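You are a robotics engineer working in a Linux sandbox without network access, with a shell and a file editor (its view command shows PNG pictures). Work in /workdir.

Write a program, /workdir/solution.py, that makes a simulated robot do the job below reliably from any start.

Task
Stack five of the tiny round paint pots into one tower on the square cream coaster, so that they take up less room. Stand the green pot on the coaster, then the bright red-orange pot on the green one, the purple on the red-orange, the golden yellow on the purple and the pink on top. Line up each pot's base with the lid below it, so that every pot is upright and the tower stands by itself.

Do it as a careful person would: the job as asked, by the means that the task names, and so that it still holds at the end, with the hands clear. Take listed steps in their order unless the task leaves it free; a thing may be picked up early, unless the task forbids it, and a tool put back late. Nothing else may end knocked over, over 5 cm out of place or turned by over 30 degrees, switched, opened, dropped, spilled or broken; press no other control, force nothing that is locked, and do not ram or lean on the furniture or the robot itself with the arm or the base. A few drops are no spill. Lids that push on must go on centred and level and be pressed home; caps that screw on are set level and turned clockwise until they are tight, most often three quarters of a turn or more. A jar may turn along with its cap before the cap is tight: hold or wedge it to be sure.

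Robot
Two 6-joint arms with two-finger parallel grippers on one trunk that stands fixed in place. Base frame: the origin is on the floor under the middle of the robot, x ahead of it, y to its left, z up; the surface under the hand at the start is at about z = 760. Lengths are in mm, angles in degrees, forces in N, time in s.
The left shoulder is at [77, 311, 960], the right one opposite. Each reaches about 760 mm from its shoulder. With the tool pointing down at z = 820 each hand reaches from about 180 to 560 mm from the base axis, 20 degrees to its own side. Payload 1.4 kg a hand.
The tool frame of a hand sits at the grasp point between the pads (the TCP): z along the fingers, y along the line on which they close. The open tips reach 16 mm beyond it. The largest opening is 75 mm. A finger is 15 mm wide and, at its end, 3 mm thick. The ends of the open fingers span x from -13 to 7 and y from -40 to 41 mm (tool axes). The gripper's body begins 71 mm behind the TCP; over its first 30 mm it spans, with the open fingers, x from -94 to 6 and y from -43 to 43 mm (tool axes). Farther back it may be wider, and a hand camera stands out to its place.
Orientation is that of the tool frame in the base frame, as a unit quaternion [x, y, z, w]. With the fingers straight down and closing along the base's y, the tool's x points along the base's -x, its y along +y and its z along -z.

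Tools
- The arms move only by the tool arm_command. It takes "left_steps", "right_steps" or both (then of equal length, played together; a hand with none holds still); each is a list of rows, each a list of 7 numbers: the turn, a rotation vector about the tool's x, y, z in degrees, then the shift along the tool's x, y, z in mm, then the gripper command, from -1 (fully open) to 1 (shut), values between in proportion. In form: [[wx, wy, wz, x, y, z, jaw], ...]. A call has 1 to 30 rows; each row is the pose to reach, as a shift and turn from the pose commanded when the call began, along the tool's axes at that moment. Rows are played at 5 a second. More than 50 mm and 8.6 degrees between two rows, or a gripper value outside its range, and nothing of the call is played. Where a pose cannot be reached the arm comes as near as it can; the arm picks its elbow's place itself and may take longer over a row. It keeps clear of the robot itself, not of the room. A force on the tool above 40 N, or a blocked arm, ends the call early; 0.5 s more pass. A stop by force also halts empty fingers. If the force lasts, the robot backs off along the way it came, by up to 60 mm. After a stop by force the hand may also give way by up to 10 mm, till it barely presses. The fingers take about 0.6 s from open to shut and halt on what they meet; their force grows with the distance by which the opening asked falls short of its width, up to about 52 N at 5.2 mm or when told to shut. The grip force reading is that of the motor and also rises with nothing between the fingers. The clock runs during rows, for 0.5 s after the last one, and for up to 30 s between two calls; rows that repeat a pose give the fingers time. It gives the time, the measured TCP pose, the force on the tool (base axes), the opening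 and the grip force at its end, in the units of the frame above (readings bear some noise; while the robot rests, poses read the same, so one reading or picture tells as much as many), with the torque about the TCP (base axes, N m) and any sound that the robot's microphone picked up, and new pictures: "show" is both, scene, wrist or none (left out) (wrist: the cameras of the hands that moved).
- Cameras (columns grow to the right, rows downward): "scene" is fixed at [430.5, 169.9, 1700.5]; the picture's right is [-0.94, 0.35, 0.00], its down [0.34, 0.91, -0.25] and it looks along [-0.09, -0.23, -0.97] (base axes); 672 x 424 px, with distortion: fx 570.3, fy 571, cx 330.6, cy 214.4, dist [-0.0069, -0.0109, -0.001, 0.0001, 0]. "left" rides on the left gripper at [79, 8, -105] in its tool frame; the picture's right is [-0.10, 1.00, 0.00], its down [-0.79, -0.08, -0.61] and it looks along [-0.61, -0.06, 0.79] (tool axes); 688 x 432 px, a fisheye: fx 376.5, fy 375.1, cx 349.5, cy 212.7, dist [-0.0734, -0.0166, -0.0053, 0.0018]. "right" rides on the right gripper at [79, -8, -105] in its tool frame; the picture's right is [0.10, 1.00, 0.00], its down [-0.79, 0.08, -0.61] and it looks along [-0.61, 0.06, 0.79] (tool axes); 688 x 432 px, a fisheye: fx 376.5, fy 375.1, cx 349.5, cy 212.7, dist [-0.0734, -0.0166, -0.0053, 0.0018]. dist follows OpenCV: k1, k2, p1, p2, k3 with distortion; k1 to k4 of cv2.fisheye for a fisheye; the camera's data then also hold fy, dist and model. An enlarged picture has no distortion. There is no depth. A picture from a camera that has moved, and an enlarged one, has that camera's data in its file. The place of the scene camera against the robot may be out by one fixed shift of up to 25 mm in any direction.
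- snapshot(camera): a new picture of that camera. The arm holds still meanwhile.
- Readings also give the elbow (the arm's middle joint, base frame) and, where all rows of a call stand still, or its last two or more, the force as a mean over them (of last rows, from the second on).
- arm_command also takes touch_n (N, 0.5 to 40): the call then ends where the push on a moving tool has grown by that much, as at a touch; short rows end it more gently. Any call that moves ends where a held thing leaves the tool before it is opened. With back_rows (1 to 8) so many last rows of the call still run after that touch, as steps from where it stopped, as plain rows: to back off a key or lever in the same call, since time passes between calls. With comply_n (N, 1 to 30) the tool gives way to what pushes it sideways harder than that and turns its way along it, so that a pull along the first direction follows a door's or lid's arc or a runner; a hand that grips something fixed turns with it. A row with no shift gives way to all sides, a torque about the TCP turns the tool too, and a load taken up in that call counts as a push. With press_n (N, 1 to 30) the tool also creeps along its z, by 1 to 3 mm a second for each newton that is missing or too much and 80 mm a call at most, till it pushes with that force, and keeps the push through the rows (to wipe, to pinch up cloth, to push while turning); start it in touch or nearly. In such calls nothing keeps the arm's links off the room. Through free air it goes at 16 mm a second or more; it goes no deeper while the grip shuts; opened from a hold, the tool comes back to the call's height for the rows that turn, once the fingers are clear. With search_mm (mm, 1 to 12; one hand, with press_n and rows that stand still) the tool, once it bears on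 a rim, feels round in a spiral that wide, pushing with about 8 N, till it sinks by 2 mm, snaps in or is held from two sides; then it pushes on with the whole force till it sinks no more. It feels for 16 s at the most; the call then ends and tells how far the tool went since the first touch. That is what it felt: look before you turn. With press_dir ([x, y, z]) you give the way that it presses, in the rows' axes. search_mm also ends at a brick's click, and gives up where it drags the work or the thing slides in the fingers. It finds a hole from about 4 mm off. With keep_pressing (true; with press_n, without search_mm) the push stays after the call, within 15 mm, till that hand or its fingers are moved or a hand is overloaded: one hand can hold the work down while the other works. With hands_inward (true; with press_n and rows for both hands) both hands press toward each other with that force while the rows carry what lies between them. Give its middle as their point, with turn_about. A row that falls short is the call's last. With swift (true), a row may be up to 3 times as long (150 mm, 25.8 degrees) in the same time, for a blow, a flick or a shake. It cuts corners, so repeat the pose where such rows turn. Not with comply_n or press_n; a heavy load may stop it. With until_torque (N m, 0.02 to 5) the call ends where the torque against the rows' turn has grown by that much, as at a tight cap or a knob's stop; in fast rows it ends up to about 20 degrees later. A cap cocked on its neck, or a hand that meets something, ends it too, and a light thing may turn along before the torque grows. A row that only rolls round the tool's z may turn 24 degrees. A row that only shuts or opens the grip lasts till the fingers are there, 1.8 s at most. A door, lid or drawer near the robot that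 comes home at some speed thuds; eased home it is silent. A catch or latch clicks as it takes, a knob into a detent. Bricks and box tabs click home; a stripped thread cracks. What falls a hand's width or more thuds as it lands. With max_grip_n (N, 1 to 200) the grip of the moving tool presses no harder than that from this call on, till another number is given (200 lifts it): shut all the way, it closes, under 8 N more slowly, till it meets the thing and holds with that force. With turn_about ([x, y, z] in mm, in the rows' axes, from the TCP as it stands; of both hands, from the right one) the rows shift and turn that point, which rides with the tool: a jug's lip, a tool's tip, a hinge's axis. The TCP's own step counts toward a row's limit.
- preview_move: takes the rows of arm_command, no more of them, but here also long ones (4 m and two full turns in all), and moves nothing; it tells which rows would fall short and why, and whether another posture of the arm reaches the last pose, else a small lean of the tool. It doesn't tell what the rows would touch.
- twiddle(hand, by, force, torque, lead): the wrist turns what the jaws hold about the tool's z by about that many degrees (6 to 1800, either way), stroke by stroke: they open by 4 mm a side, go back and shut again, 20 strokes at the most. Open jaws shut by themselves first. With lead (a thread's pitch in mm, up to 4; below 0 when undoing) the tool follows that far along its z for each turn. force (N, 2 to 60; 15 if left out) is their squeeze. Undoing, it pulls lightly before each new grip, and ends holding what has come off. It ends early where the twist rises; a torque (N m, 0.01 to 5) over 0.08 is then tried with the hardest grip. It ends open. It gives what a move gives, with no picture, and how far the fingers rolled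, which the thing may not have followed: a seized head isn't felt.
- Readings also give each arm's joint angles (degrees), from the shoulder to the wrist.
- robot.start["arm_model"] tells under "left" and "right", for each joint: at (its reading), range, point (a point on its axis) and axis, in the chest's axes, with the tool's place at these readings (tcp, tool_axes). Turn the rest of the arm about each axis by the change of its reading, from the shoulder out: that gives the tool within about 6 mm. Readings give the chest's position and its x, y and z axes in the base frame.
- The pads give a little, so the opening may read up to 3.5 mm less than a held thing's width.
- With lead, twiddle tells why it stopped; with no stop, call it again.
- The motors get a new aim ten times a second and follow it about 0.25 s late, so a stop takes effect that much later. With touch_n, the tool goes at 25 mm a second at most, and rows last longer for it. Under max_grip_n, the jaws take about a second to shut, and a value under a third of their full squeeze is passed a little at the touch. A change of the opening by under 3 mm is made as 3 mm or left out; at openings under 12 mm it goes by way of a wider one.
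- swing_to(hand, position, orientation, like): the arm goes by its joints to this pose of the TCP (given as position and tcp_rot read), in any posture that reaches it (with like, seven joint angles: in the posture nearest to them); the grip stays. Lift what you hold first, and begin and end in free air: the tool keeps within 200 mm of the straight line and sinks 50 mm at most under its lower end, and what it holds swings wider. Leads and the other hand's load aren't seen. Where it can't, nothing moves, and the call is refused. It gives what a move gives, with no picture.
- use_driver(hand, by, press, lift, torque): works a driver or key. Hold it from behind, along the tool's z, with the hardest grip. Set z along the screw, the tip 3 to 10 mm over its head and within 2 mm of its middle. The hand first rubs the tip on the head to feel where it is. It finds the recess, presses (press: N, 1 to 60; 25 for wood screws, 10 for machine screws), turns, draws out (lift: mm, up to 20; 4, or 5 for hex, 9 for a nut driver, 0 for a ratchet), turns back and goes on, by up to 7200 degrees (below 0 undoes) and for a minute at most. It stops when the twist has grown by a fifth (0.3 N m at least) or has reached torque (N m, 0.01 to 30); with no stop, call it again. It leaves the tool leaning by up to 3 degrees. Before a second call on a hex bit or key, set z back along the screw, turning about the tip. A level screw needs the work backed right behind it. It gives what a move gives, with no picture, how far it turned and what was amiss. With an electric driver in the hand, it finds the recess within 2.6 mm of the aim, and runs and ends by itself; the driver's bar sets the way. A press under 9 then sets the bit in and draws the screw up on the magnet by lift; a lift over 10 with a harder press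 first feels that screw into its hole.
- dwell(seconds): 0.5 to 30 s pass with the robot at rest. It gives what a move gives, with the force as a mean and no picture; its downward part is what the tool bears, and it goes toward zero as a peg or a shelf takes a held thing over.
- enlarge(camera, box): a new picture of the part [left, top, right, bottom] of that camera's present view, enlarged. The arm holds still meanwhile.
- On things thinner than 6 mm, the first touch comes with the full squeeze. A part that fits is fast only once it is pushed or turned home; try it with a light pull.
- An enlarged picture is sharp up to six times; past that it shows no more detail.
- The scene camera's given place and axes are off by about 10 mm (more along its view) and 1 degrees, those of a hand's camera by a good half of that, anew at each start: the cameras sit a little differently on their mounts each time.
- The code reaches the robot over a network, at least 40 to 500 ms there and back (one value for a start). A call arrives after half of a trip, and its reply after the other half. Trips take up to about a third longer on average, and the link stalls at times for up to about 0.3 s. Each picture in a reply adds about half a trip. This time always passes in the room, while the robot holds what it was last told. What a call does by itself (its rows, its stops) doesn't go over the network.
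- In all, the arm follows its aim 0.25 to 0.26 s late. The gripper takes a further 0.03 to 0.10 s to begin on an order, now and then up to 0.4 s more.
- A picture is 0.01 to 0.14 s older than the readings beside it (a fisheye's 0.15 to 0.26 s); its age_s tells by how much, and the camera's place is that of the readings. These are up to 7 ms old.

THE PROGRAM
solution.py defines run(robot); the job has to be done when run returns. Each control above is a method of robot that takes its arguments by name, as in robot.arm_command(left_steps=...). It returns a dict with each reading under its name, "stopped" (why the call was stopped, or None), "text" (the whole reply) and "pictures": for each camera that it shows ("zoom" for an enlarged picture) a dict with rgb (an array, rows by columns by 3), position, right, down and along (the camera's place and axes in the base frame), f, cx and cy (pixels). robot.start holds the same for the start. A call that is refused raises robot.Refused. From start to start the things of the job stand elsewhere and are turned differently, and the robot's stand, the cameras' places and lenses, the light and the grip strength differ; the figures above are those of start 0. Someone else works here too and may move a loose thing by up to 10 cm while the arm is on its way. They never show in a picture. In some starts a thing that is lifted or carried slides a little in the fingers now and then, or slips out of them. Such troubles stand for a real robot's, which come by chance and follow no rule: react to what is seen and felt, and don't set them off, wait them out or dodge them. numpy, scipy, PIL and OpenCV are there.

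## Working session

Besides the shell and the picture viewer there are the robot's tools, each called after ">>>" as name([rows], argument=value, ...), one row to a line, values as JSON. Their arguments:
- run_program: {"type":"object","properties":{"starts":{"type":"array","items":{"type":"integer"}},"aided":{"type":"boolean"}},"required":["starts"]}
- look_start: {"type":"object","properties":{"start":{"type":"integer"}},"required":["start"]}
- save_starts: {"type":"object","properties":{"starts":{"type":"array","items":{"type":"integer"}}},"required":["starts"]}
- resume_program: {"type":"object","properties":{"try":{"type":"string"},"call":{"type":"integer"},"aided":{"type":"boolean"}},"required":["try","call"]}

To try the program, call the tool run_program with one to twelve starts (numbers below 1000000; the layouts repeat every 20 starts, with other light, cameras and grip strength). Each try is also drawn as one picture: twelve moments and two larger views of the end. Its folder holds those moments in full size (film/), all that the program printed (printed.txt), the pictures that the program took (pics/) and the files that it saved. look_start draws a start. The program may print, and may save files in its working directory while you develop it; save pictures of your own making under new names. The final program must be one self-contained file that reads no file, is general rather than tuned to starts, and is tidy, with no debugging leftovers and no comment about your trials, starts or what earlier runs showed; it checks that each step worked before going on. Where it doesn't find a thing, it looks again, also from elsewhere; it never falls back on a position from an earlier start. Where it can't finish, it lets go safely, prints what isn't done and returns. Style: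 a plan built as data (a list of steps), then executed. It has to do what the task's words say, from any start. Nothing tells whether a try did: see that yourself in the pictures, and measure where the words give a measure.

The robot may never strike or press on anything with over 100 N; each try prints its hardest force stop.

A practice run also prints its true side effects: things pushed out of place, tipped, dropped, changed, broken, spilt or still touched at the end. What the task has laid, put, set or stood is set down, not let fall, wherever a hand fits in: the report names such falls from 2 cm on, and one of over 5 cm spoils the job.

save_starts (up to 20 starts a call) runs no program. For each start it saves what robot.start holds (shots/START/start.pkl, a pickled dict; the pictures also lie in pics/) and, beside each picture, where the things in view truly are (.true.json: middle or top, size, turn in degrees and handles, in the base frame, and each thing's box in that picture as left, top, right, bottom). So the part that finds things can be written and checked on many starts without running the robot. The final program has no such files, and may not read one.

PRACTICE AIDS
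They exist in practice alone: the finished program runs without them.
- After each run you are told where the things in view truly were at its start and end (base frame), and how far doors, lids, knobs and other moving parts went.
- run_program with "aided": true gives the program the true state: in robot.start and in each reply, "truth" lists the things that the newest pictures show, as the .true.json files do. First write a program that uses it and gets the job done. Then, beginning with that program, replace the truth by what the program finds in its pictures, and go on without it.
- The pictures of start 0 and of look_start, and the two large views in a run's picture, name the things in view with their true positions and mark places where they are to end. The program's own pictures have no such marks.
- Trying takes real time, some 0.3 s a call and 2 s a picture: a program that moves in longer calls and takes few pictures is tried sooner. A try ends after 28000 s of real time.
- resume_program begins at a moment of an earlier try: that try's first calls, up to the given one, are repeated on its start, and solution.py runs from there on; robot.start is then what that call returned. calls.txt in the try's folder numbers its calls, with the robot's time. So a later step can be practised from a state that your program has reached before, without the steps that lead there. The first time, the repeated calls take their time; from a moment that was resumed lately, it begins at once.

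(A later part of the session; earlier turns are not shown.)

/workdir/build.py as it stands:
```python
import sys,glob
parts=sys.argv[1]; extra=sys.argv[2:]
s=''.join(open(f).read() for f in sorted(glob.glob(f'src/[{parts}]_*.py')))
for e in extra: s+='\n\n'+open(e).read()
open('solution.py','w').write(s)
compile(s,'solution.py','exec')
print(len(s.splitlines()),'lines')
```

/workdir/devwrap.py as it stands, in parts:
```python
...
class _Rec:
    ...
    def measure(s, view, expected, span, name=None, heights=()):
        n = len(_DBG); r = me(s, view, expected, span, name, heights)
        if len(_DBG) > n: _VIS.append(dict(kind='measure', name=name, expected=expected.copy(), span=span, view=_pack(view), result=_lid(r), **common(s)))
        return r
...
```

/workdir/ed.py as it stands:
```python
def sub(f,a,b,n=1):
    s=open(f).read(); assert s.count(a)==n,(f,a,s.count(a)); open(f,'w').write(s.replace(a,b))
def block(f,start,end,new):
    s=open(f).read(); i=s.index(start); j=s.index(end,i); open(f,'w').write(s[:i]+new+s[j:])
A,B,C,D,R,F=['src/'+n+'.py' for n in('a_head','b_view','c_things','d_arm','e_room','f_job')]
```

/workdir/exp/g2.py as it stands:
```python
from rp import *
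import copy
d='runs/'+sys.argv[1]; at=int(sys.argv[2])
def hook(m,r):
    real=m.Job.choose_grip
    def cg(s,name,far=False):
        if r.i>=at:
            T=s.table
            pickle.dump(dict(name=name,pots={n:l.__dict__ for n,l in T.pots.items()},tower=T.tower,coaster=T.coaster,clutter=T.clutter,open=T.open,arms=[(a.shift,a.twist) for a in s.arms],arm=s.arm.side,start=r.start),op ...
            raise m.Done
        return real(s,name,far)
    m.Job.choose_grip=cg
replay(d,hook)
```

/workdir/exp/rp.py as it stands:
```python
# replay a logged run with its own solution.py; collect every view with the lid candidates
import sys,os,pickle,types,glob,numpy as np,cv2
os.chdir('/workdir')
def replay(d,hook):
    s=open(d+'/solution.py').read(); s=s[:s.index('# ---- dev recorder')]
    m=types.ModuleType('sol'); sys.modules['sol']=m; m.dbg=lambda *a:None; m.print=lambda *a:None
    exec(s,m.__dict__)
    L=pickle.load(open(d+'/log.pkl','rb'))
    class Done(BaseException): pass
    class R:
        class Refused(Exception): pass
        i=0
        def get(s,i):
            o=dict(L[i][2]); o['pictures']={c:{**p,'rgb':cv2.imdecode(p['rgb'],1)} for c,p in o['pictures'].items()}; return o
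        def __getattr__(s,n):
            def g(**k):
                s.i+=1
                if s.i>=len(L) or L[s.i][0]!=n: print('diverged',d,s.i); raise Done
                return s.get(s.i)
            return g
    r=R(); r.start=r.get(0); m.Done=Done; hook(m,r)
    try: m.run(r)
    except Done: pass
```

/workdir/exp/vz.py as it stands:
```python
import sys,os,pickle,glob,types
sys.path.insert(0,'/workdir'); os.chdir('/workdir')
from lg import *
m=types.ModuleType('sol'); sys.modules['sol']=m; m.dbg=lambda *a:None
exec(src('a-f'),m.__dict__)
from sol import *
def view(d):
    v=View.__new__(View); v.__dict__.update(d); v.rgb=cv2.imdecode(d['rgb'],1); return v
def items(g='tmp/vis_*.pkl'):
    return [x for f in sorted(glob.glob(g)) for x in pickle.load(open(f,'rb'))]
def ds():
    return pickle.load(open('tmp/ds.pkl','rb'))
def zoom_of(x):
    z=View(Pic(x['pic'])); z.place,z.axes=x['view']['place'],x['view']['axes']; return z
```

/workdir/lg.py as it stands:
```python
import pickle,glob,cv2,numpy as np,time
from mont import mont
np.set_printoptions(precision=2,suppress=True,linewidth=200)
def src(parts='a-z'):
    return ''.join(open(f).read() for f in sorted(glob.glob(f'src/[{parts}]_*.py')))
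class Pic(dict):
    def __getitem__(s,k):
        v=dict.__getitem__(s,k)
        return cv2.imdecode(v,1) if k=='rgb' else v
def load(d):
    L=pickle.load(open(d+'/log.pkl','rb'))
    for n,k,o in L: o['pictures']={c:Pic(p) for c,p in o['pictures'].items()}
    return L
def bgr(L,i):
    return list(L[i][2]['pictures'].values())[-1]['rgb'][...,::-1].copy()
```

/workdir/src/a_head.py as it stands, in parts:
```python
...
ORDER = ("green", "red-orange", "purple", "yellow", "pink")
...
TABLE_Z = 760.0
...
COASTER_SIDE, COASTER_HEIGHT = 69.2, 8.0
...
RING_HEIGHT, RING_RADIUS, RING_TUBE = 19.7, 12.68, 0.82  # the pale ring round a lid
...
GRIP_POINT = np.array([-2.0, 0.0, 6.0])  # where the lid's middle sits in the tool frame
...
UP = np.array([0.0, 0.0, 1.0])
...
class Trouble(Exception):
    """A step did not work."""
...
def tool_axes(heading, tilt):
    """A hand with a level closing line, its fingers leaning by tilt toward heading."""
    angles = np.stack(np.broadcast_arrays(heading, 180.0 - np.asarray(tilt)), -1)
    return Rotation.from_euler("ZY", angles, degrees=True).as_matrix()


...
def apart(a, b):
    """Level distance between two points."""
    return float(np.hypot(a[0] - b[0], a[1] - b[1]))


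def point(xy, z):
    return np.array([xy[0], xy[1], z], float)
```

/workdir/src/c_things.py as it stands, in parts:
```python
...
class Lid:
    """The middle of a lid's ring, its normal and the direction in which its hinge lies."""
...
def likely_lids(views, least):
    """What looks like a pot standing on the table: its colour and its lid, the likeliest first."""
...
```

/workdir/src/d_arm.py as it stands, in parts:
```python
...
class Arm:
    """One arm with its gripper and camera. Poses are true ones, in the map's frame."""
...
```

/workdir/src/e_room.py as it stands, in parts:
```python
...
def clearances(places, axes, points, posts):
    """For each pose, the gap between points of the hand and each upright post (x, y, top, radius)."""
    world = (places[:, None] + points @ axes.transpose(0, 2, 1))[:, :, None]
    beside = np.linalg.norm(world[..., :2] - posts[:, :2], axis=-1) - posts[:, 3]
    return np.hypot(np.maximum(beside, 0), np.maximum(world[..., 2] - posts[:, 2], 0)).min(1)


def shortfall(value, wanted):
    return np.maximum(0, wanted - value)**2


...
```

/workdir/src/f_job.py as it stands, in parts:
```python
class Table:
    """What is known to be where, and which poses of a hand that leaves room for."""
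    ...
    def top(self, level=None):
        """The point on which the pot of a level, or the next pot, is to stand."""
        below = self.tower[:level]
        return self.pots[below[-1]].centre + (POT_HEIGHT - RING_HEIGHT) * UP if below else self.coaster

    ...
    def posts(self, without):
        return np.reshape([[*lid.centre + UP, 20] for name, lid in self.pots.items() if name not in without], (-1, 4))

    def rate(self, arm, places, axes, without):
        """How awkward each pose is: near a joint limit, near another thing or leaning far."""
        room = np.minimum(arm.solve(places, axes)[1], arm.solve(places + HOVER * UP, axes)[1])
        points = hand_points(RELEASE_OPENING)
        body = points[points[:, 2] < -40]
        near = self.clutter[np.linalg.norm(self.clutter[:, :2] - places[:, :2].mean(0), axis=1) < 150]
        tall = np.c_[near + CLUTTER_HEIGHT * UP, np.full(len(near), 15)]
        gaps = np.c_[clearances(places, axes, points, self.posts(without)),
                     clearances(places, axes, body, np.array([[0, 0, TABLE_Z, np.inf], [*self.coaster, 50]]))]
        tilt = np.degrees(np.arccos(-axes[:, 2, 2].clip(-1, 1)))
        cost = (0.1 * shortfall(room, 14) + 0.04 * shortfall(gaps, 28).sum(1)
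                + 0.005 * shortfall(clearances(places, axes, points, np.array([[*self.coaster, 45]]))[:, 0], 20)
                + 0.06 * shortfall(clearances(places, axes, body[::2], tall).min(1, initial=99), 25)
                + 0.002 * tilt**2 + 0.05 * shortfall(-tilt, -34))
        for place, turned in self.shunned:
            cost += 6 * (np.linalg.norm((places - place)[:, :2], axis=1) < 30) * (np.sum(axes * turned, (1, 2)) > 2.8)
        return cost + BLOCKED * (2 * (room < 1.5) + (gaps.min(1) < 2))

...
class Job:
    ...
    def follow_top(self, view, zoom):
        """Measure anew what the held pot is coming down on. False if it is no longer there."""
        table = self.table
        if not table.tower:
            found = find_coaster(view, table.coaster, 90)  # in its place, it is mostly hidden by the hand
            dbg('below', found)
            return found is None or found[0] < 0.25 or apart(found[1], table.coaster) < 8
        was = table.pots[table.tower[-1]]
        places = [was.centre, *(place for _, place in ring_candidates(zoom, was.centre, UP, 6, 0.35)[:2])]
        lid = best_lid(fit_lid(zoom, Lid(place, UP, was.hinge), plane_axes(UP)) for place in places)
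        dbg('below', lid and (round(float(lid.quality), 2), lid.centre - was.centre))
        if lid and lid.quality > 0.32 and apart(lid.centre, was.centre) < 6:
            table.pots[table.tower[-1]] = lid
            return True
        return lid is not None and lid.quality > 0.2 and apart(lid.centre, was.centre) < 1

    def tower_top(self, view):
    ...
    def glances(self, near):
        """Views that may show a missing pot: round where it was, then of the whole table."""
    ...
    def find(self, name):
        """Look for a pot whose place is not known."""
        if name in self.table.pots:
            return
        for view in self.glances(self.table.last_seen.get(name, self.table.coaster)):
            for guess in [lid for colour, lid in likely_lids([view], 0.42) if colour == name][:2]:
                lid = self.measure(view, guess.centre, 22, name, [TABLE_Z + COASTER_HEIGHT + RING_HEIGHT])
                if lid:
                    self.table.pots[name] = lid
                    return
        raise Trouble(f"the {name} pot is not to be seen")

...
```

```bash
cd /workdir/exp && time python3 g2.py 025_start147 41 && cat > g3.py <<'E'
from vz import *
S=pickle.load(open('tmp/state.pkl','rb'))
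T=Table(); T.coaster=S['coaster']; T.clutter=S['clutter']; T.open=S['open']
h=S['pots']['pink']['hinge']
T.pots={n:Lid(np.array([488.3,-37,787.7+20*i]),UP,h) for i,n in enumerate(ORDER[:4])}; T.tower=list(ORDER[:4])
T.pots['pink']=lid=Lid(np.array([530,-116,779.7]),UP,h)
class R: start=S['start']
arm=Arm(R,'right'); arm.shift,arm.twist=S['arms'][1]
tilt, heading = np.meshgrid(np.arange(0, 41, 4.0), np.arange(-130, 131, 10.0), indexing="ij")
axes = tool_axes(heading.ravel(), tilt.ravel())
off = np.degrees(np.arccos(np.abs(axes[:, :, 1] @ lid.hinge).clip(0, 1)))
np.set_printoptions(linewidth=250,precision=0,suppress=True)
c=T.rate(arm,lid.centre-axes@GRIP_POINT,axes,['pink']).reshape(tilt.shape)
print(heading[0]); print(c.clip(0,999)); print(off.reshape(tilt.shape)[0]); 
pl=T.rate(arm,T.top()+RING_HEIGHT*UP-axes@GRIP_POINT,axes,['pink',*T.tower]).reshape(tilt.shape).min(1); print(pl)
T.clutter=np.zeros((0,3)); print(T.rate(arm,lid.centre-axes@GRIP_POINT,axes,['pink']).reshape(tilt.shape).clip(0,999))
E
python3 g3.py
```

```text
[-130. -120. -110. -100.  -90.  -80.  -70.  -60.  -50.  -40.  -30.  -20.  -10.    0.   10.   20.   30.   40.   50.   60.   70.   80.   90.  100.  110.  120.  130.]
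[[999. 999. 999.  52.  38.  38.  38.  39.  50. 999. 999. 999. 999. 999. 999. 999. 999. 999. 999. 999. 999. 999. 999. 999. 999.  44. 999.]
 [999. 999. 999. 999.  38.  38.  38.  38.  39.  43. 999. 999. 999. 999. 999. 999. 999. 999. 999. 999. 999. 999. 999. 999. 999.  33. 999.]
 [999. 999. 999. 999.  40.  38.  32.  30.  38.  38.  38.  38.  10.   6.   7.   4.   3.   4.  10.  31. 999. 999. 999. 999. 999.  38. 999.]
 [999. 999. 999. 999.  42.  30.  19.  20.  34.  39.  38.  38.  17.   9.   8.   3.   3.   4.   9.  44. 999. 999. 999. 999.  43.  45.  55.]
 [999. 999. 999. 999.  50.  25.  13.  13.  24.  35.  26.  37.  24.  14.   9.   4.   3.   3.   8.  60.  75.  72.  63.  59.  49.  48.  66.]
 [999. 999. 999. 999. 999.  29.  16.  16.  22.  30.  14.  30.  31.  20.  10.   5.   3.   3.   8.  50.  65.  59.  53.  48.  43.  49. 999.]
 [999. 999. 999. 999. 999. 999.  28.  29.  30.  24.  12.  29.  36.  25.  11.   5.   3.   3.   9.  47.  55.  49.  45.  42.  40. 999. 999.]
 [999. 999. 999. 999. 999. 999.  28.  32.  27.  16.  16.  34.  42.  29.  12.   4.   3.   3.   8.  49.  48.  44.  41.  39.  41. 999. 999.]
 [999. 999. 999. 999. 999. 999.  29.  32.  26.  12.  24.  46.  51.  32.  13.   4.   3.   3.   7.  45.  43.  41.  40.  40.  43. 999. 999.]
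 [999. 999. 999. 999. 999. 999.  39.  34.  30.  18.  38. 999. 999.  34.  13.   5.   3.   4.   6.  39.  41.  40.  40.  40.  47. 999. 999.]
 [999. 999. 999. 999. 999. 999. 999. 999.  33.  30.  57. 999. 999.  37.  14.   7.   5.   6.   7.  32.  43.  43.  43.  43.  56. 999. 999.]]
[ 5. 15. 25. 35. 45. 55. 65. 75. 85. 85. 75. 65. 55. 45. 35. 25. 15.  5.  5. 15. 25. 35. 45. 55. 65. 75. 85.]
[20016. 20023. 20023.    13.     1.     1.     1.     2.     2.     3.     5.]
[[999. 999. 999.  14.   0.   0.   0.   1.  12. 999. 999. 999. 999. 999. 999. 999. 999. 999. 999. 999. 999. 999. 999. 999. 999.  44. 999.]
 [999. 999. 999. 999.   1.   0.   0.   0.   1.   6. 999. 999. 999. 999. 999. 999. 999. 999. 999. 999. 999. 999. 999. 999. 999.  31. 999.]
 [999. 999. 999. 999.   2.   0.   0.   0.   0.   0.   0.   0.   2.   6.   7.   4.   3.   4.  10.  26. 999. 999. 999. 999. 999.  25. 999.]
 [999. 999. 999. 999.   5.   2.   2.   3.   2.   1.   1.   1.   5.   9.   8.   3.   3.   4.   8.  25. 999. 999. 999. 999.  21.  16.  32.]
 [999. 999. 999. 999.  18.   9.   6.   6.   6.   6.   2.   4.  11.  14.   9.   4.   3.   3.   7.  23.  37.  34.  26.  22.  11.  11.  28.]
 [999. 999. 999. 999. 999.  23.  15.  15.  15.  14.   3.  10.  19.  19.  10.   5.   3.   3.   8.  20.  28.  22.  16.  11.   5.  11. 999.]
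 [999. 999. 999. 999. 999. 999.  28.  29.  29.  17.   6.  19.  28.  24.  11.   5.   3.   3.   8.  16.  18.  12.   8.   5.   3. 999. 999.]
 [999. 999. 999. 999. 999. 999.  28.  32.  27.  14.  14.  31.  39.  29.  12.   4.   3.   3.   7.  11.  10.   6.   3.   2.   3. 999. 999.]
 [999. 999. 999. 999. 999. 999.  29.  32.  26.  12.  24.  46.  50.  32.  13.   4.   3.   3.   6.   7.   6.   3.   2.   2.   5. 999. 999.]
 [999. 999. 999. 999. 999. 999.  39.  34.  30.  18.  38. 999. 999.  34.  13.   5.   3.   4.   5.   5.   4.   3.   3.   3.  10. 999. 999.]
 [999. 999. 999. 999. 999. 999. 999. 999.  33.  30.  57. 999. 999.  37.  14.   7.   5.   6.   6.   5.   5.   5.   5.   5.  18. 999. 999.]]
real	0m48.495s
user	0m47.853s
sys	0m2.266s
```

```bash
cd /workdir && python3 - <<'E'
from ed import *
sub(F,'''        """How awkward each pose is: near a joint limit, near another thing or leaning far."""
''','''        """How awkward each pose is: near a joint limit or another thing, with its view blocked or leaning far."""
''')
sub(F,'''        body = points[points[:, 2] < -40]
''','''        body, sight = points[points[:, 2] < -40], np.linspace(arm.mount_place, GRIP_POINT, 8)
''')
sub(F,'''                + 0.002 * tilt**2''','''                + 0.05 * shortfall(clearances(places, axes, sight, self.posts(without)), 12).sum(1)
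                + 0.002 * tilt**2''')
block(F,'''        if name in self.table.pots:
            return
        for view in self.glances''','''        raise Trouble(f"the {name} pot is not to be seen")''','''        table = self.table
        if name in table.pots:
            return
        was = point(table.last_seen.get(name, table.coaster), TABLE_Z + RING_HEIGHT)
        for view in self.glances(was):
            guesses = [lid.centre for colour, lid in likely_lids([view], 0.42) if colour == name][:2]
            if apart(was, table.coaster) > 50:
                guesses.append(was)  # glare or another thing may only have hidden it
            for guess in guesses:
                lid = self.measure(view, guess, 22, name, [was[2] + COASTER_HEIGHT])
                if lid:
                    table.pots[name] = lid
                    return
''')
E
cd exp && python3 g3.py | head -13; cd .. && python3 build.py a-f devwrap.py
```

```text
[-130. -120. -110. -100.  -90.  -80.  -70.  -60.  -50.  -40.  -30.  -20.  -10.    0.   10.   20.   30.   40.   50.   60.   70.   80.   90.  100.  110.  120.  130.]
[[999. 999. 999.  52.  38.  38.  38.  39.  50. 999. 999. 999. 999. 999. 999. 999. 999. 999. 999. 999. 999. 999. 999. 999. 999.  44. 999.]
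 [999. 999. 999. 999.  38.  38.  38.  38.  39.  43. 999. 999. 999. 999. 999. 999. 999. 999. 999. 999. 999. 999. 999. 999. 999.  33. 999.]
 [999. 999. 999. 999.  40.  39.  37.  34.  38.  38.  38.  38.  10.   6.   7.   4.   3.   4.  10.  31. 999. 999. 999. 999. 999.  38. 999.]
 [999. 999. 999. 999.  42.  32.  26.  27.  35.  39.  38.  38.  17.   9.   8.   3.   3.   4.   9.  44. 999. 999. 999. 999.  43.  45.  55.]
 [999. 999. 999. 999.  50.  28.  21.  21.  25.  35.  26.  37.  24.  14.   9.   4.   3.   3.   8.  60.  75.  72.  63.  59.  49.  48.  66.]
 [999. 999. 999. 999. 999.  36.  26.  25.  25.  30.  14.  30.  31.  20.  10.   5.   3.   3.   8.  50.  65.  59.  53.  48.  43.  49. 999.]
 [999. 999. 999. 999. 999. 999.  43.  44.  36.  24.  12.  29.  36.  25.  11.   5.   3.   3.   9.  47.  55.  49.  45.  42.  40. 999. 999.]
 [999. 999. 999. 999. 999. 999.  45.  48.  34.  16.  16.  34.  42.  29.  12.   4.   3.   3.   8.  49.  48.  44.  41.  39.  41. 999. 999.]
 [999. 999. 999. 999. 999. 999.  50.  53.  32.  12.  24.  46.  51.  32.  13.   4.   3.   3.   7.  45.  43.  41.  40.  40.  43. 999. 999.]
 [999. 999. 999. 999. 999. 999.  61.  56.  37.  18.  38. 999. 999.  34.  13.   5.   3.   4.   6.  39.  41.  40.  40.  40.  47. 999. 999.]
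 [999. 999. 999. 999. 999. 999. 999. 999.  39.  30.  57. 999. 999.  37.  14.   7.   5.   6.   7.  32.  43.  43.  43.  43.  56. 999. 999.]]
[ 5. 15. 25. 35. 45. 55. 65. 75. 85. 85. 75. 65. 55. 45. 35. 25. 15.  5.  5. 15. 25. 35. 45. 55. 65. 75. 85.]
1416 lines
```

>>> run_program(starts=[140,141,142,143,145,146,148,149,150,151,152,153])

```text
start 140: the program ran to its end; ended at 487 s after 304 calls; force stops 0; side effects: none; picture: runs/026_start140/film.png
truly, at the start (base frame, mm): green paint pot middle [396.0, 99.0, 769.0], turned 135.0 degrees; square clay coaster middle [467.0, -79.0, 764.0], turned -83.0 degrees; orange paint pot middle [587.0, -64.0, 769.0], turned 135.0 degrees; purple paint pot middle [481.0, 85.0, 769.0], turned 135.0 degrees; yellow paint pot middle [368.0, 14.0, 769.0], turned 135.0 degrees; pink paint pot middle [530.0, -120.0, 769.0], turned 135.0 degrees; green paint pot lid middle [396.0, 99.0, 779.0], turned to -0.0 degrees (shut 0.0, open 150.0); purple paint pot lid middle [481.0, 84.0, 779.0], turned to -0.0 degrees (shut 0.0, open 150.0); yellow paint pot lid middle [368.0, 14.0, 779.0], turned to -0.0 degrees (shut 0.0, open 150.0); tea light carton lid middle [382.0, -329.0, 829.0], turned to -0.0 degrees (shut 0.0, open 170.0); lid middle [442.0, -360.0, 868.0], turned 135.0 degrees; tea light carton middle [381.0, -327.0, 794.0], turned 125.0 degrees; oil bottle middle [442.0, -360.0, 816.0], turned 135.0 degrees; pink paint pot lid middle [531.0, -121.0, 779.0], turned to -0.0 degrees (shut 0.0, open 150.0); orange paint pot lid middle [587.0, -64.0, 779.0], turned to -0.0 degrees (shut 0.0, open 150.0); toffee bag middle [525.0, -320.0, 785.0], turned 120.0 degrees
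truly, at the end (base frame, mm): green paint pot middle [467.0, -78.0, 777.0], turned 132.0 degrees; square clay coaster middle [467.0, -79.0, 764.0], turned -83.0 degrees; orange paint pot middle [467.0, -78.0, 797.0], turned 138.0 degrees; purple paint pot middle [467.0, -78.0, 817.0], turned 133.0 degrees; yellow paint pot middle [467.0, -79.0, 837.0], turned 135.0 degrees; pink paint pot middle [468.0, -79.0, 857.0], turned 136.0 degrees; damp clay cup middle [241.0, -600.0, 789.0], turned 135.0 degrees; ware board middle [226.0, -608.0, 764.0], turned 135.0 degrees; damp clay bowl middle [274.0, -674.0, 785.0], turned 135.0 degrees; lid middle [442.0, -360.0, 868.0], turned 135.0 degrees; tea light carton lid middle [382.0, -329.0, 829.0], turned to -0.0 degrees (shut 0.0, open 170.0); wooden potter's rib middle [70.0, -608.0, 762.0], turned 155.0 degrees; wire loop tool middle [163.0, -697.0, 765.0], turned 139.0 degrees; tea light carton middle [381.0, -327.0, 794.0], turned 125.0 degrees; oil bottle middle [442.0, -360.0, 816.0], turned 135.0 degrees; brown paint pot lid middle [435.0, -647.0, 779.0], turned to -0.0 degrees (shut 0.0, open 150.0)
truly, parts that move: green paint pot lid turns from 0 (shut) to 150 (open) degrees: -0 at the start, -0 to -0 on the way, -0 at the end; purple paint pot lid turns from 0 (shut) to 150 (open) degrees: -0 at the start, -0 to -0 on the way, -0 at the end; yellow paint pot lid turns from 0 (shut) to 150 (open) degrees: -0 at the start, -0 to -0 on the way, -0 at the end; tea light carton lid turns from 0 (shut) to 170 (open) degrees: -0 at the start, -0 to -0 on the way, -0 at the end; pink paint pot lid turns from 0 (shut) to 150 (open) degrees: -0 at the start, -0 to -0 on the way, -0 at the end; orange paint pot lid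 turns from 0 (shut) to 150 (open) degrees: -0 at the start, -0 to -0 on the way, -0 at the end; brown paint pot lid turns from 0 (shut) to 150 (open) degrees: -0 at the start, -0 to -0 on the way, -0 at the end
Setback at 'approach': the green pot is not where it was.
The five pots stand in one tower.

start 141: the program ran to its end; ended at 382 s after 263 calls; force stops 0; side effects: none; picture: runs/026_start141/film.png
truly, at the start (base frame, mm): green paint pot middle [396.0, 99.0, 769.0], turned 135.0 degrees; square clay coaster middle [368.0, -107.0, 764.0], turned 66.0 degrees; orange paint pot middle [587.0, -64.0, 769.0], turned 135.0 degrees; purple paint pot middle [481.0, 85.0, 769.0], turned 135.0 degrees; yellow paint pot middle [368.0, 14.0, 769.0], turned 135.0 degrees; pink paint pot middle [530.0, -120.0, 769.0], turned 135.0 degrees; green paint pot lid middle [396.0, 99.0, 779.0], turned to -0.0 degrees (shut 0.0, open 150.0); purple paint pot lid middle [481.0, 84.0, 779.0], turned to -0.0 degrees (shut 0.0, open 150.0); yellow paint pot lid middle [368.0, 14.0, 779.0], turned to -0.0 degrees (shut 0.0, open 150.0); tea light carton lid middle [382.0, -329.0, 829.0], turned to -0.0 degrees (shut 0.0, open 170.0); lid middle [442.0, -360.0, 868.0], turned 135.0 degrees; tea light carton middle [381.0, -327.0, 794.0], turned 125.0 degrees; oil bottle middle [442.0, -360.0, 816.0], turned 135.0 degrees; pink paint pot lid middle [531.0, -121.0, 779.0], turned to -0.0 degrees (shut 0.0, open 150.0); toffee bag middle [525.0, -320.0, 785.0], turned 120.0 degrees; orange paint pot lid middle [587.0, -64.0, 779.0], turned to -0.0 degrees (shut 0.0, open 150.0)
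truly, at the end (base frame, mm): green paint pot middle [366.0, -108.0, 777.0], turned 136.0 degrees; square clay coaster middle [368.0, -107.0, 764.0], turned 66.0 degrees; orange paint pot middle [367.0, -108.0, 797.0], turned 135.0 degrees; purple paint pot middle [367.0, -109.0, 817.0], turned 140.0 degrees; yellow paint pot middle [368.0, -109.0, 837.0], turned 135.0 degrees; pink paint pot middle [368.0, -110.0, 857.0], turned 134.0 degrees; damp clay cup middle [241.0, -600.0, 789.0], turned 135.0 degrees; ware board middle [226.0, -608.0, 764.0], turned 135.0 degrees; damp clay bowl middle [274.0, -674.0, 785.0], turned 135.0 degrees; lid middle [442.0, -360.0, 868.0], turned 135.0 degrees; tea light carton lid middle [382.0, -329.0, 829.0], turned to -0.0 degrees (shut 0.0, open 170.0); wooden potter's rib middle [70.0, -608.0, 762.0], turned 155.0 degrees; tea light carton middle [381.0, -327.0, 794.0], turned 125.0 degrees; wire loop tool middle [163.0, -697.0, 765.0], turned 139.0 degrees; oil bottle middle [442.0, -360.0, 816.0], turned 135.0 degrees; rubber stamp middle [85.0, -714.0, 799.0], turned 149.0 degrees
truly, parts that move: green paint pot lid turns from 0 (shut) to 150 (open) degrees: -0 at the start, -0 to -0 on the way, -0 at the end; purple paint pot lid turns from 0 (shut) to 150 (open) degrees: -0 at the start, -0 to -0 on the way, -0 at the end; yellow paint pot lid turns from 0 (shut) to 150 (open) degrees: -0 at the start, -0 to -0 on the way, -0 at the end; tea light carton lid turns from 0 (shut) to 170 (open) degrees: -0 at the start, -0 to -0 on the way, -0 at the end; pink paint pot lid turns from 0 (shut) to 150 (open) degrees: -0 at the start, -0 to 0.3 on the way, -0 at the end; orange paint pot lid turns from 0 (shut) to 150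 (open) degrees: -0 at the start, -0 to -0 on the way, -0 at the end; brown paint pot lid turns from 0 (shut) to 150 (open) degrees: -0 at the start, -0 to -0 on the way, -0 at the end
The five pots stand in one tower.

start 142: the program ran to its end; ended at 497 s after 295 calls; force stops 0; side effects: none; picture: runs/026_start142/film.png
truly, at the start (base frame, mm): green paint pot middle [396.0, 99.0, 769.0], turned 135.0 degrees; square clay coaster middle [543.0, -4.0, 764.0], turned 50.0 degrees; orange paint pot middle [587.0, -64.0, 769.0], turned 135.0 degrees; purple paint pot middle [481.0, 85.0, 769.0], turned 135.0 degrees; yellow paint pot middle [368.0, 14.0, 769.0], turned 135.0 degrees; pink paint pot middle [530.0, -120.0, 769.0], turned 135.0 degrees; green paint pot lid middle [396.0, 99.0, 779.0], turned to -0.0 degrees (shut 0.0, open 150.0); yellow paint pot lid middle [368.0, 14.0, 779.0], turned to -0.0 degrees (shut 0.0, open 150.0); purple paint pot lid middle [481.0, 84.0, 779.0], turned to -0.0 degrees (shut 0.0, open 150.0); tea light carton lid middle [382.0, -329.0, 829.0], turned to -0.0 degrees (shut 0.0, open 170.0); lid middle [442.0, -360.0, 868.0], turned 135.0 degrees; tea light carton middle [381.0, -327.0, 794.0], turned 125.0 degrees; pink paint pot lid middle [531.0, -121.0, 779.0], turned to -0.0 degrees (shut 0.0, open 150.0); orange paint pot lid middle [587.0, -64.0, 779.0], turned to -0.0 degrees (shut 0.0, open 150.0); oil bottle middle [442.0, -360.0, 816.0], turned 135.0 degrees; toffee bag middle [525.0, -320.0, 785.0], turned 120.0 degrees
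truly, at the end (base frame, mm): green paint pot middle [543.0, -4.0, 777.0], turned 115.0 degrees; square clay coaster middle [543.0, -4.0, 764.0], turned 50.0 degrees; orange paint pot middle [543.0, -5.0, 797.0], turned 145.0 degrees; purple paint pot middle [543.0, -6.0, 817.0], turned 135.0 degrees; yellow paint pot middle [542.0, -6.0, 837.0], turned 165.0 degrees; pink paint pot middle [543.0, -6.0, 857.0], turned 175.0 degrees; damp clay cup middle [241.0, -600.0, 789.0], turned 135.0 degrees; ware board middle [226.0, -608.0, 764.0], turned 135.0 degrees; damp clay bowl middle [274.0, -674.0, 785.0], turned 135.0 degrees; wooden potter's rib middle [70.0, -608.0, 762.0], turned 155.0 degrees; lid middle [442.0, -360.0, 868.0], turned 135.0 degrees; tea light carton lid middle [382.0, -329.0, 829.0], turned to -0.0 degrees (shut 0.0, open 170.0); wire loop tool middle [163.0, -697.0, 765.0], turned 139.0 degrees; rubber stamp middle [85.0, -714.0, 799.0], turned 149.0 degrees; tea light carton middle [381.0, -327.0, 794.0], turned 125.0 degrees; dial middle [-7.0, -672.0, 808.0], turned to 0.0 degrees (shut 0.0, open 355.0)
truly, parts that move: green paint pot lid turns from 0 (shut) to 150 (open) degrees: -0 at the start, -0 to -0 on the way, -0 at the end; yellow paint pot lid turns from 0 (shut) to 150 (open) degrees: -0 at the start, -0 to -0 on the way, -0 at the end; purple paint pot lid turns from 0 (shut) to 150 (open) degrees: -0 at the start, -0 to -0 on the way, -0 at the end; tea light carton lid turns from 0 (shut) to 170 (open) degrees: -0 at the start, -0 to -0 on the way, -0 at the end; pink paint pot lid turns from 0 (shut) to 150 (open) degrees: -0 at the start, -0 to -0 on the way, -0 at the end; orange paint pot lid turns from 0 (shut) to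 150 (open) degrees: -0 at the start, -0 to -0 on the way, -0 at the end; brown paint pot lid turns from 0 (shut) to 150 (open) degrees: -0 at the start, -0 to -0 on the way, -0 at the end; dial turns from 0 (shut) to 355 (open) degrees: 0 at the start, 0 to 0 on the way, 0 at the end
Setback at 'approach': the green pot is not where it was.
The five pots stand in one tower.

start 143: the program ran to its end; ended at 577 s after 377 calls; force stops 0; side effects: none; picture: runs/026_start143/film.png
truly, at the start (base frame, mm): green paint pot middle [431.0, 134.0, 769.0], turned 135.0 degrees; square clay coaster middle [537.0, 35.0, 764.0], turned -108.0 degrees; orange paint pot middle [622.0, -28.0, 769.0], turned 135.0 degrees; purple paint pot middle [516.0, 120.0, 769.0], turned 135.0 degrees; yellow paint pot middle [403.0, 49.0, 769.0], turned 135.0 degrees; pink paint pot middle [566.0, -85.0, 769.0], turned 135.0 degrees; green paint pot lid middle [432.0, 134.0, 779.0], turned to -0.0 degrees (shut 0.0, open 150.0); yellow paint pot lid middle [403.0, 49.0, 779.0], turned to -0.0 degrees (shut 0.0, open 150.0); purple paint pot lid middle [517.0, 120.0, 779.0], turned to -0.0 degrees (shut 0.0, open 150.0); tea light carton lid middle [418.0, -293.0, 829.0], turned to -0.0 degrees (shut 0.0, open 170.0); tea light carton middle [417.0, -292.0, 794.0], turned 125.0 degrees; pink paint pot lid middle [566.0, -85.0, 779.0], turned to -0.0 degrees (shut 0.0, open 150.0); lid middle [477.0, -325.0, 868.0], turned 135.0 degrees; oil bottle middle [477.0, -325.0, 816.0], turned 135.0 degrees; toffee bag middle [560.0, -285.0, 785.0], turned 120.0 degrees; orange paint pot lid middle [623.0, -29.0, 779.0], turned to -0.0 degrees (shut 0.0, open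 150.0)
truly, at the end (base frame, mm): green paint pot middle [537.0, 35.0, 777.0], turned 140.0 degrees; square clay coaster middle [537.0, 35.0, 764.0], turned -108.0 degrees; orange paint pot middle [537.0, 35.0, 797.0], turned 178.0 degrees; purple paint pot middle [537.0, 34.0, 817.0], turned 115.0 degrees; yellow paint pot middle [538.0, 34.0, 837.0], turned 155.0 degrees; pink paint pot middle [538.0, 35.0, 857.0], turned 165.0 degrees; damp clay cup middle [276.0, -565.0, 789.0], turned 135.0 degrees; ware board middle [262.0, -573.0, 764.0], turned 135.0 degrees; damp clay bowl middle [309.0, -639.0, 785.0], turned 135.0 degrees; wooden potter's rib middle [105.0, -572.0, 762.0], turned 155.0 degrees; wire loop tool middle [198.0, -662.0, 765.0], turned 139.0 degrees; rubber stamp middle [120.0, -679.0, 799.0], turned 149.0 degrees; dial middle [28.0, -636.0, 808.0], turned to 0.0 degrees (shut 0.0, open 355.0); kitchen timer middle [28.0, -636.0, 777.0], turned -165.0 degrees; brown paint pot lid middle [471.0, -612.0, 779.0], turned to -0.0 degrees (shut 0.0, open 150.0); ware card middle [194.0, -767.0, 760.0], turned 126.0 degrees
truly, parts that move: green paint pot lid turns from 0 (shut) to 150 (open) degrees: -0 at the start, -0 to -0 on the way, -0 at the end; yellow paint pot lid turns from 0 (shut) to 150 (open) degrees: -0 at the start, -0 to -0 on the way, -0 at the end; purple paint pot lid turns from 0 (shut) to 150 (open) degrees: -0 at the start, -0 to -0 on the way, -0 at the end; tea light carton lid turns from 0 (shut) to 170 (open) degrees: -0 at the start, -0 to -0 on the way, -0 at the end; pink paint pot lid turns from 0 (shut) to 150 (open) degrees: -0 at the start, -0 to -0 on the way, -0 at the end; orange paint pot lid turns from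 0 (shut) to 150 (open) degrees: -0 at the start, -0 to -0 on the way, -0 at the end; brown paint pot lid turns from 0 (shut) to 150 (open) degrees: -0 at the start, -0 to -0 on the way, -0 at the end; dial turns from 0 (shut) to 355 (open) degrees: 0 at the start, 0 to 0 on the way, 0 at the end
Setback at 'approach': the green pot is not where it was.
Setback at 'check': the red-orange pot is not seen to stand true.
Setback at 'grip': the pink pot is not well between the fingers.
The five pots stand in one tower.

start 145: the program ran to its end; ended at 414 s after 296 calls; force stops 0; side effects: none; picture: runs/026_start145/film.png
truly, at the start (base frame, mm): green paint pot middle [361.0, 64.0, 769.0], turned 135.0 degrees; square clay coaster middle [351.0, -114.0, 764.0], turned 29.0 degrees; orange paint pot middle [552.0, -99.0, 769.0], turned 135.0 degrees; purple paint pot middle [445.0, 49.0, 769.0], turned 135.0 degrees; yellow paint pot middle [332.0, -21.0, 769.0], turned 135.0 degrees; pink paint pot middle [495.0, -156.0, 769.0], turned 135.0 degrees; lid middle [406.0, -395.0, 868.0], turned 135.0 degrees; tea light carton lid middle [347.0, -364.0, 829.0], turned to -0.0 degrees (shut 0.0, open 170.0); green paint pot lid middle [361.0, 63.0, 779.0], turned to -0.0 degrees (shut 0.0, open 150.0); tea light carton middle [346.0, -362.0, 794.0], turned 125.0 degrees; oil bottle middle [406.0, -395.0, 816.0], turned 135.0 degrees; yellow paint pot lid middle [333.0, -22.0, 779.0], turned to -0.0 degrees (shut 0.0, open 150.0); toffee bag middle [489.0, -355.0, 785.0], turned 120.0 degrees; purple paint pot lid middle [446.0, 49.0, 779.0], turned to -0.0 degrees (shut 0.0, open 150.0); pink paint pot lid middle [495.0, -156.0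, 779.0], turned to -0.0 degrees (shut 0.0, open 150.0); sticky note pad middle [572.0, -291.0, 784.0], turned 130.0 degrees
truly, at the end (base frame, mm): green paint pot middle [352.0, -114.0, 777.0], turned 133.0 degrees; square clay coaster middle [351.0, -114.0, 764.0], turned 29.0 degrees; orange paint pot middle [352.0, -115.0, 797.0], turned 138.0 degrees; purple paint pot middle [353.0, -115.0, 817.0], turned 134.0 degrees; yellow paint pot middle [353.0, -116.0, 837.0], turned 135.0 degrees; pink paint pot middle [353.0, -117.0, 857.0], turned 135.0 degrees; damp clay cup middle [206.0, -636.0, 789.0], turned 135.0 degrees; lid middle [406.0, -395.0, 868.0], turned 135.0 degrees; tea light carton lid middle [347.0, -364.0, 829.0], turned to -0.0 degrees (shut 0.0, open 170.0); ware board middle [191.0, -643.0, 764.0], turned 135.0 degrees; damp clay bowl middle [238.0, -709.0, 785.0], turned 135.0 degrees; oil bottle middle [406.0, -395.0, 816.0], turned 135.0 degrees; tea light carton middle [346.0, -362.0, 794.0], turned 125.0 degrees; brown paint pot lid middle [400.0, -683.0, 779.0], turned to -0.0 degrees (shut 0.0, open 150.0); brown paint pot middle [400.0, -682.0, 769.0], turned 135.0 degrees; craft moss middle [456.0, -464.0, 772.0], turned 135.0 degrees
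truly, parts that move: tea light carton lid turns from 0 (shut) to 170 (open) degrees: -0 at the start, -0 to -0 on the way, -0 at the end; green paint pot lid turns from 0 (shut) to 150 (open) degrees: -0 at the start, -0 to -0 on the way, -0 at the end; yellow paint pot lid turns from 0 (shut) to 150 (open) degrees: -0 at the start, -0 to -0 on the way, -0 at the end; purple paint pot lid turns from 0 (shut) to 150 (open) degrees: -0 at the start, -0 to 0.1 on the way, -0 at the end; pink paint pot lid turns from 0 (shut) to 150 (open) degrees: -0 at the start, -0 to -0 on the way, -0 at the end; brown paint pot lid turns from 0 (shut) to 150 (open) degrees: -0 at the start, -0 to -0 on the way, -0 at the end; orange paint pot lid turns from 0 (shut) to 150 (open) degrees: -0 at the start, -0 to -0 on the way, -0 at the end
Setback at 'approach': the green pot is not where it was.
The five pots stand in one tower.

start 146: the program ran to its end; ended at 467 s after 260 calls; force stops 0; side effects: none; picture: runs/026_start146/film.png
truly, at the start (base frame, mm): green paint pot middle [431.0, 64.0, 769.0], turned 135.0 degrees; square clay coaster middle [583.0, -24.0, 764.0], turned 21.0 degrees; orange paint pot middle [622.0, -99.0, 769.0], turned 135.0 degrees; purple paint pot middle [516.0, 49.0, 769.0], turned 135.0 degrees; yellow paint pot middle [403.0, -21.0, 769.0], turned 135.0 degrees; pink paint pot middle [566.0, -156.0, 769.0], turned 135.0 degrees; yellow paint pot lid middle [403.0, -22.0, 779.0], turned to -0.0 degrees (shut 0.0, open 150.0); tea light carton lid middle [418.0, -364.0, 829.0], turned to -0.0 degrees (shut 0.0, open 170.0); green paint pot lid middle [432.0, 63.0, 779.0], turned to -0.0 degrees (shut 0.0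, open 150.0); tea light carton middle [417.0, -362.0, 794.0], turned 125.0 degrees; lid middle [477.0, -395.0, 868.0], turned 135.0 degrees; pink paint pot lid middle [566.0, -156.0, 779.0], turned to -0.0 degrees (shut 0.0, open 150.0); purple paint pot lid middle [517.0, 49.0, 779.0], turned to -0.0 degrees (shut 0.0, open 150.0); oil bottle middle [477.0, -395.0, 816.0], turned 135.0 degrees; orange paint pot lid middle [623.0, -99.0, 779.0], turned to -0.0 degrees (shut 0.0, open 150.0); toffee bag middle [560.0, -355.0, 785.0], turned 120.0 degrees
truly, at the end (base frame, mm): green paint pot middle [581.0, -24.0, 777.0], turned -176.0 degrees; square clay coaster middle [583.0, -24.0, 764.0], turned 21.0 degrees; orange paint pot middle [581.0, -24.0, 797.0], turned 144.0 degrees; purple paint pot middle [581.0, -25.0, 817.0], turned 145.0 degrees; yellow paint pot middle [583.0, -24.0, 837.0], turned -164.0 degrees; pink paint pot middle [584.0, -24.0, 857.0], turned -145.0 degrees; damp clay cup middle [276.0, -636.0, 789.0], turned 135.0 degrees; ware board middle [262.0, -643.0, 764.0], turned 135.0 degrees; tea light carton lid middle [418.0, -364.0, 829.0], turned to -0.0 degrees (shut 0.0, open 170.0); lid middle [477.0, -395.0, 868.0], turned 135.0 degrees; wooden potter's rib middle [105.0, -643.0, 762.0], turned 155.0 degrees; damp clay bowl middle [309.0, -709.0, 785.0], turned 135.0 degrees; tea light carton middle [417.0, -362.0, 794.0], turned 125.0 degrees; wire loop tool middle [198.0, -733.0, 765.0], turned 139.0 degrees; oil bottle middle [477.0, -395.0, 816.0], turned 135.0 degrees; rubber stamp middle [120.0, -750.0, 799.0], turned 149.0 degrees
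truly, parts that move: yellow paint pot lid turns from 0 (shut) to 150 (open) degrees: -0 at the start, -0 to -0 on the way, -0 at the end; tea light carton lid turns from 0 (shut) to 170 (open) degrees: -0 at the start, -0 to -0 on the way, -0 at the end; green paint pot lid turns from 0 (shut) to 150 (open) degrees: -0 at the start, -0 to -0 on the way, -0 at the end; pink paint pot lid turns from 0 (shut) to 150 (open) degrees: -0 at the start, -0 to -0 on the way, -0 at the end; purple paint pot lid turns from 0 (shut) to 150 (open) degrees: -0 at the start, -0 to -0 on the way, -0 at the end; orange paint pot lid turns from 0 (shut) to 150 (open) degrees: -0 at the start, -0 to -0 on the way, -0 at the end; brown paint pot lid turns from 0 (shut) to 150 (open) degrees: -0 at the start, -0 to -0 on the way, -0 at the end
The five pots stand in one tower.

start 148: the program ran to its end; ended at 398 s after 269 calls; force stops 0; side effects: none; picture: runs/026_start148/film.png
truly, at the start (base frame, mm): green paint pot middle [431.0, 134.0, 769.0], turned 135.0 degrees; square clay coaster middle [430.0, -42.0, 764.0], turned 15.0 degrees; orange paint pot middle [622.0, -28.0, 769.0], turned 135.0 degrees; purple paint pot middle [516.0, 120.0, 769.0], turned 135.0 degrees; yellow paint pot middle [403.0, 49.0, 769.0], turned 135.0 degrees; pink paint pot middle [566.0, -85.0, 769.0], turned 135.0 degrees; green paint pot lid middle [432.0, 134.0, 779.0], turned to -0.0 degrees (shut 0.0, open 150.0); tea light carton lid middle [418.0, -293.0, 829.0], turned to -0.0 degrees (shut 0.0, open 170.0); yellow paint pot lid middle [403.0, 49.0, 779.0], turned to -0.0 degrees (shut 0.0, open 150.0); tea light carton middle [417.0, -292.0, 794.0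], turned 125.0 degrees; purple paint pot lid middle [517.0, 120.0, 779.0], turned to -0.0 degrees (shut 0.0, open 150.0); lid middle [477.0, -325.0, 868.0], turned 135.0 degrees; oil bottle middle [477.0, -325.0, 816.0], turned 135.0 degrees; pink paint pot lid middle [566.0, -85.0, 779.0], turned to -0.0 degrees (shut 0.0, open 150.0); toffee bag middle [560.0, -285.0, 785.0], turned 120.0 degrees; orange paint pot lid middle [623.0, -29.0, 779.0], turned to -0.0 degrees (shut 0.0, open 150.0)
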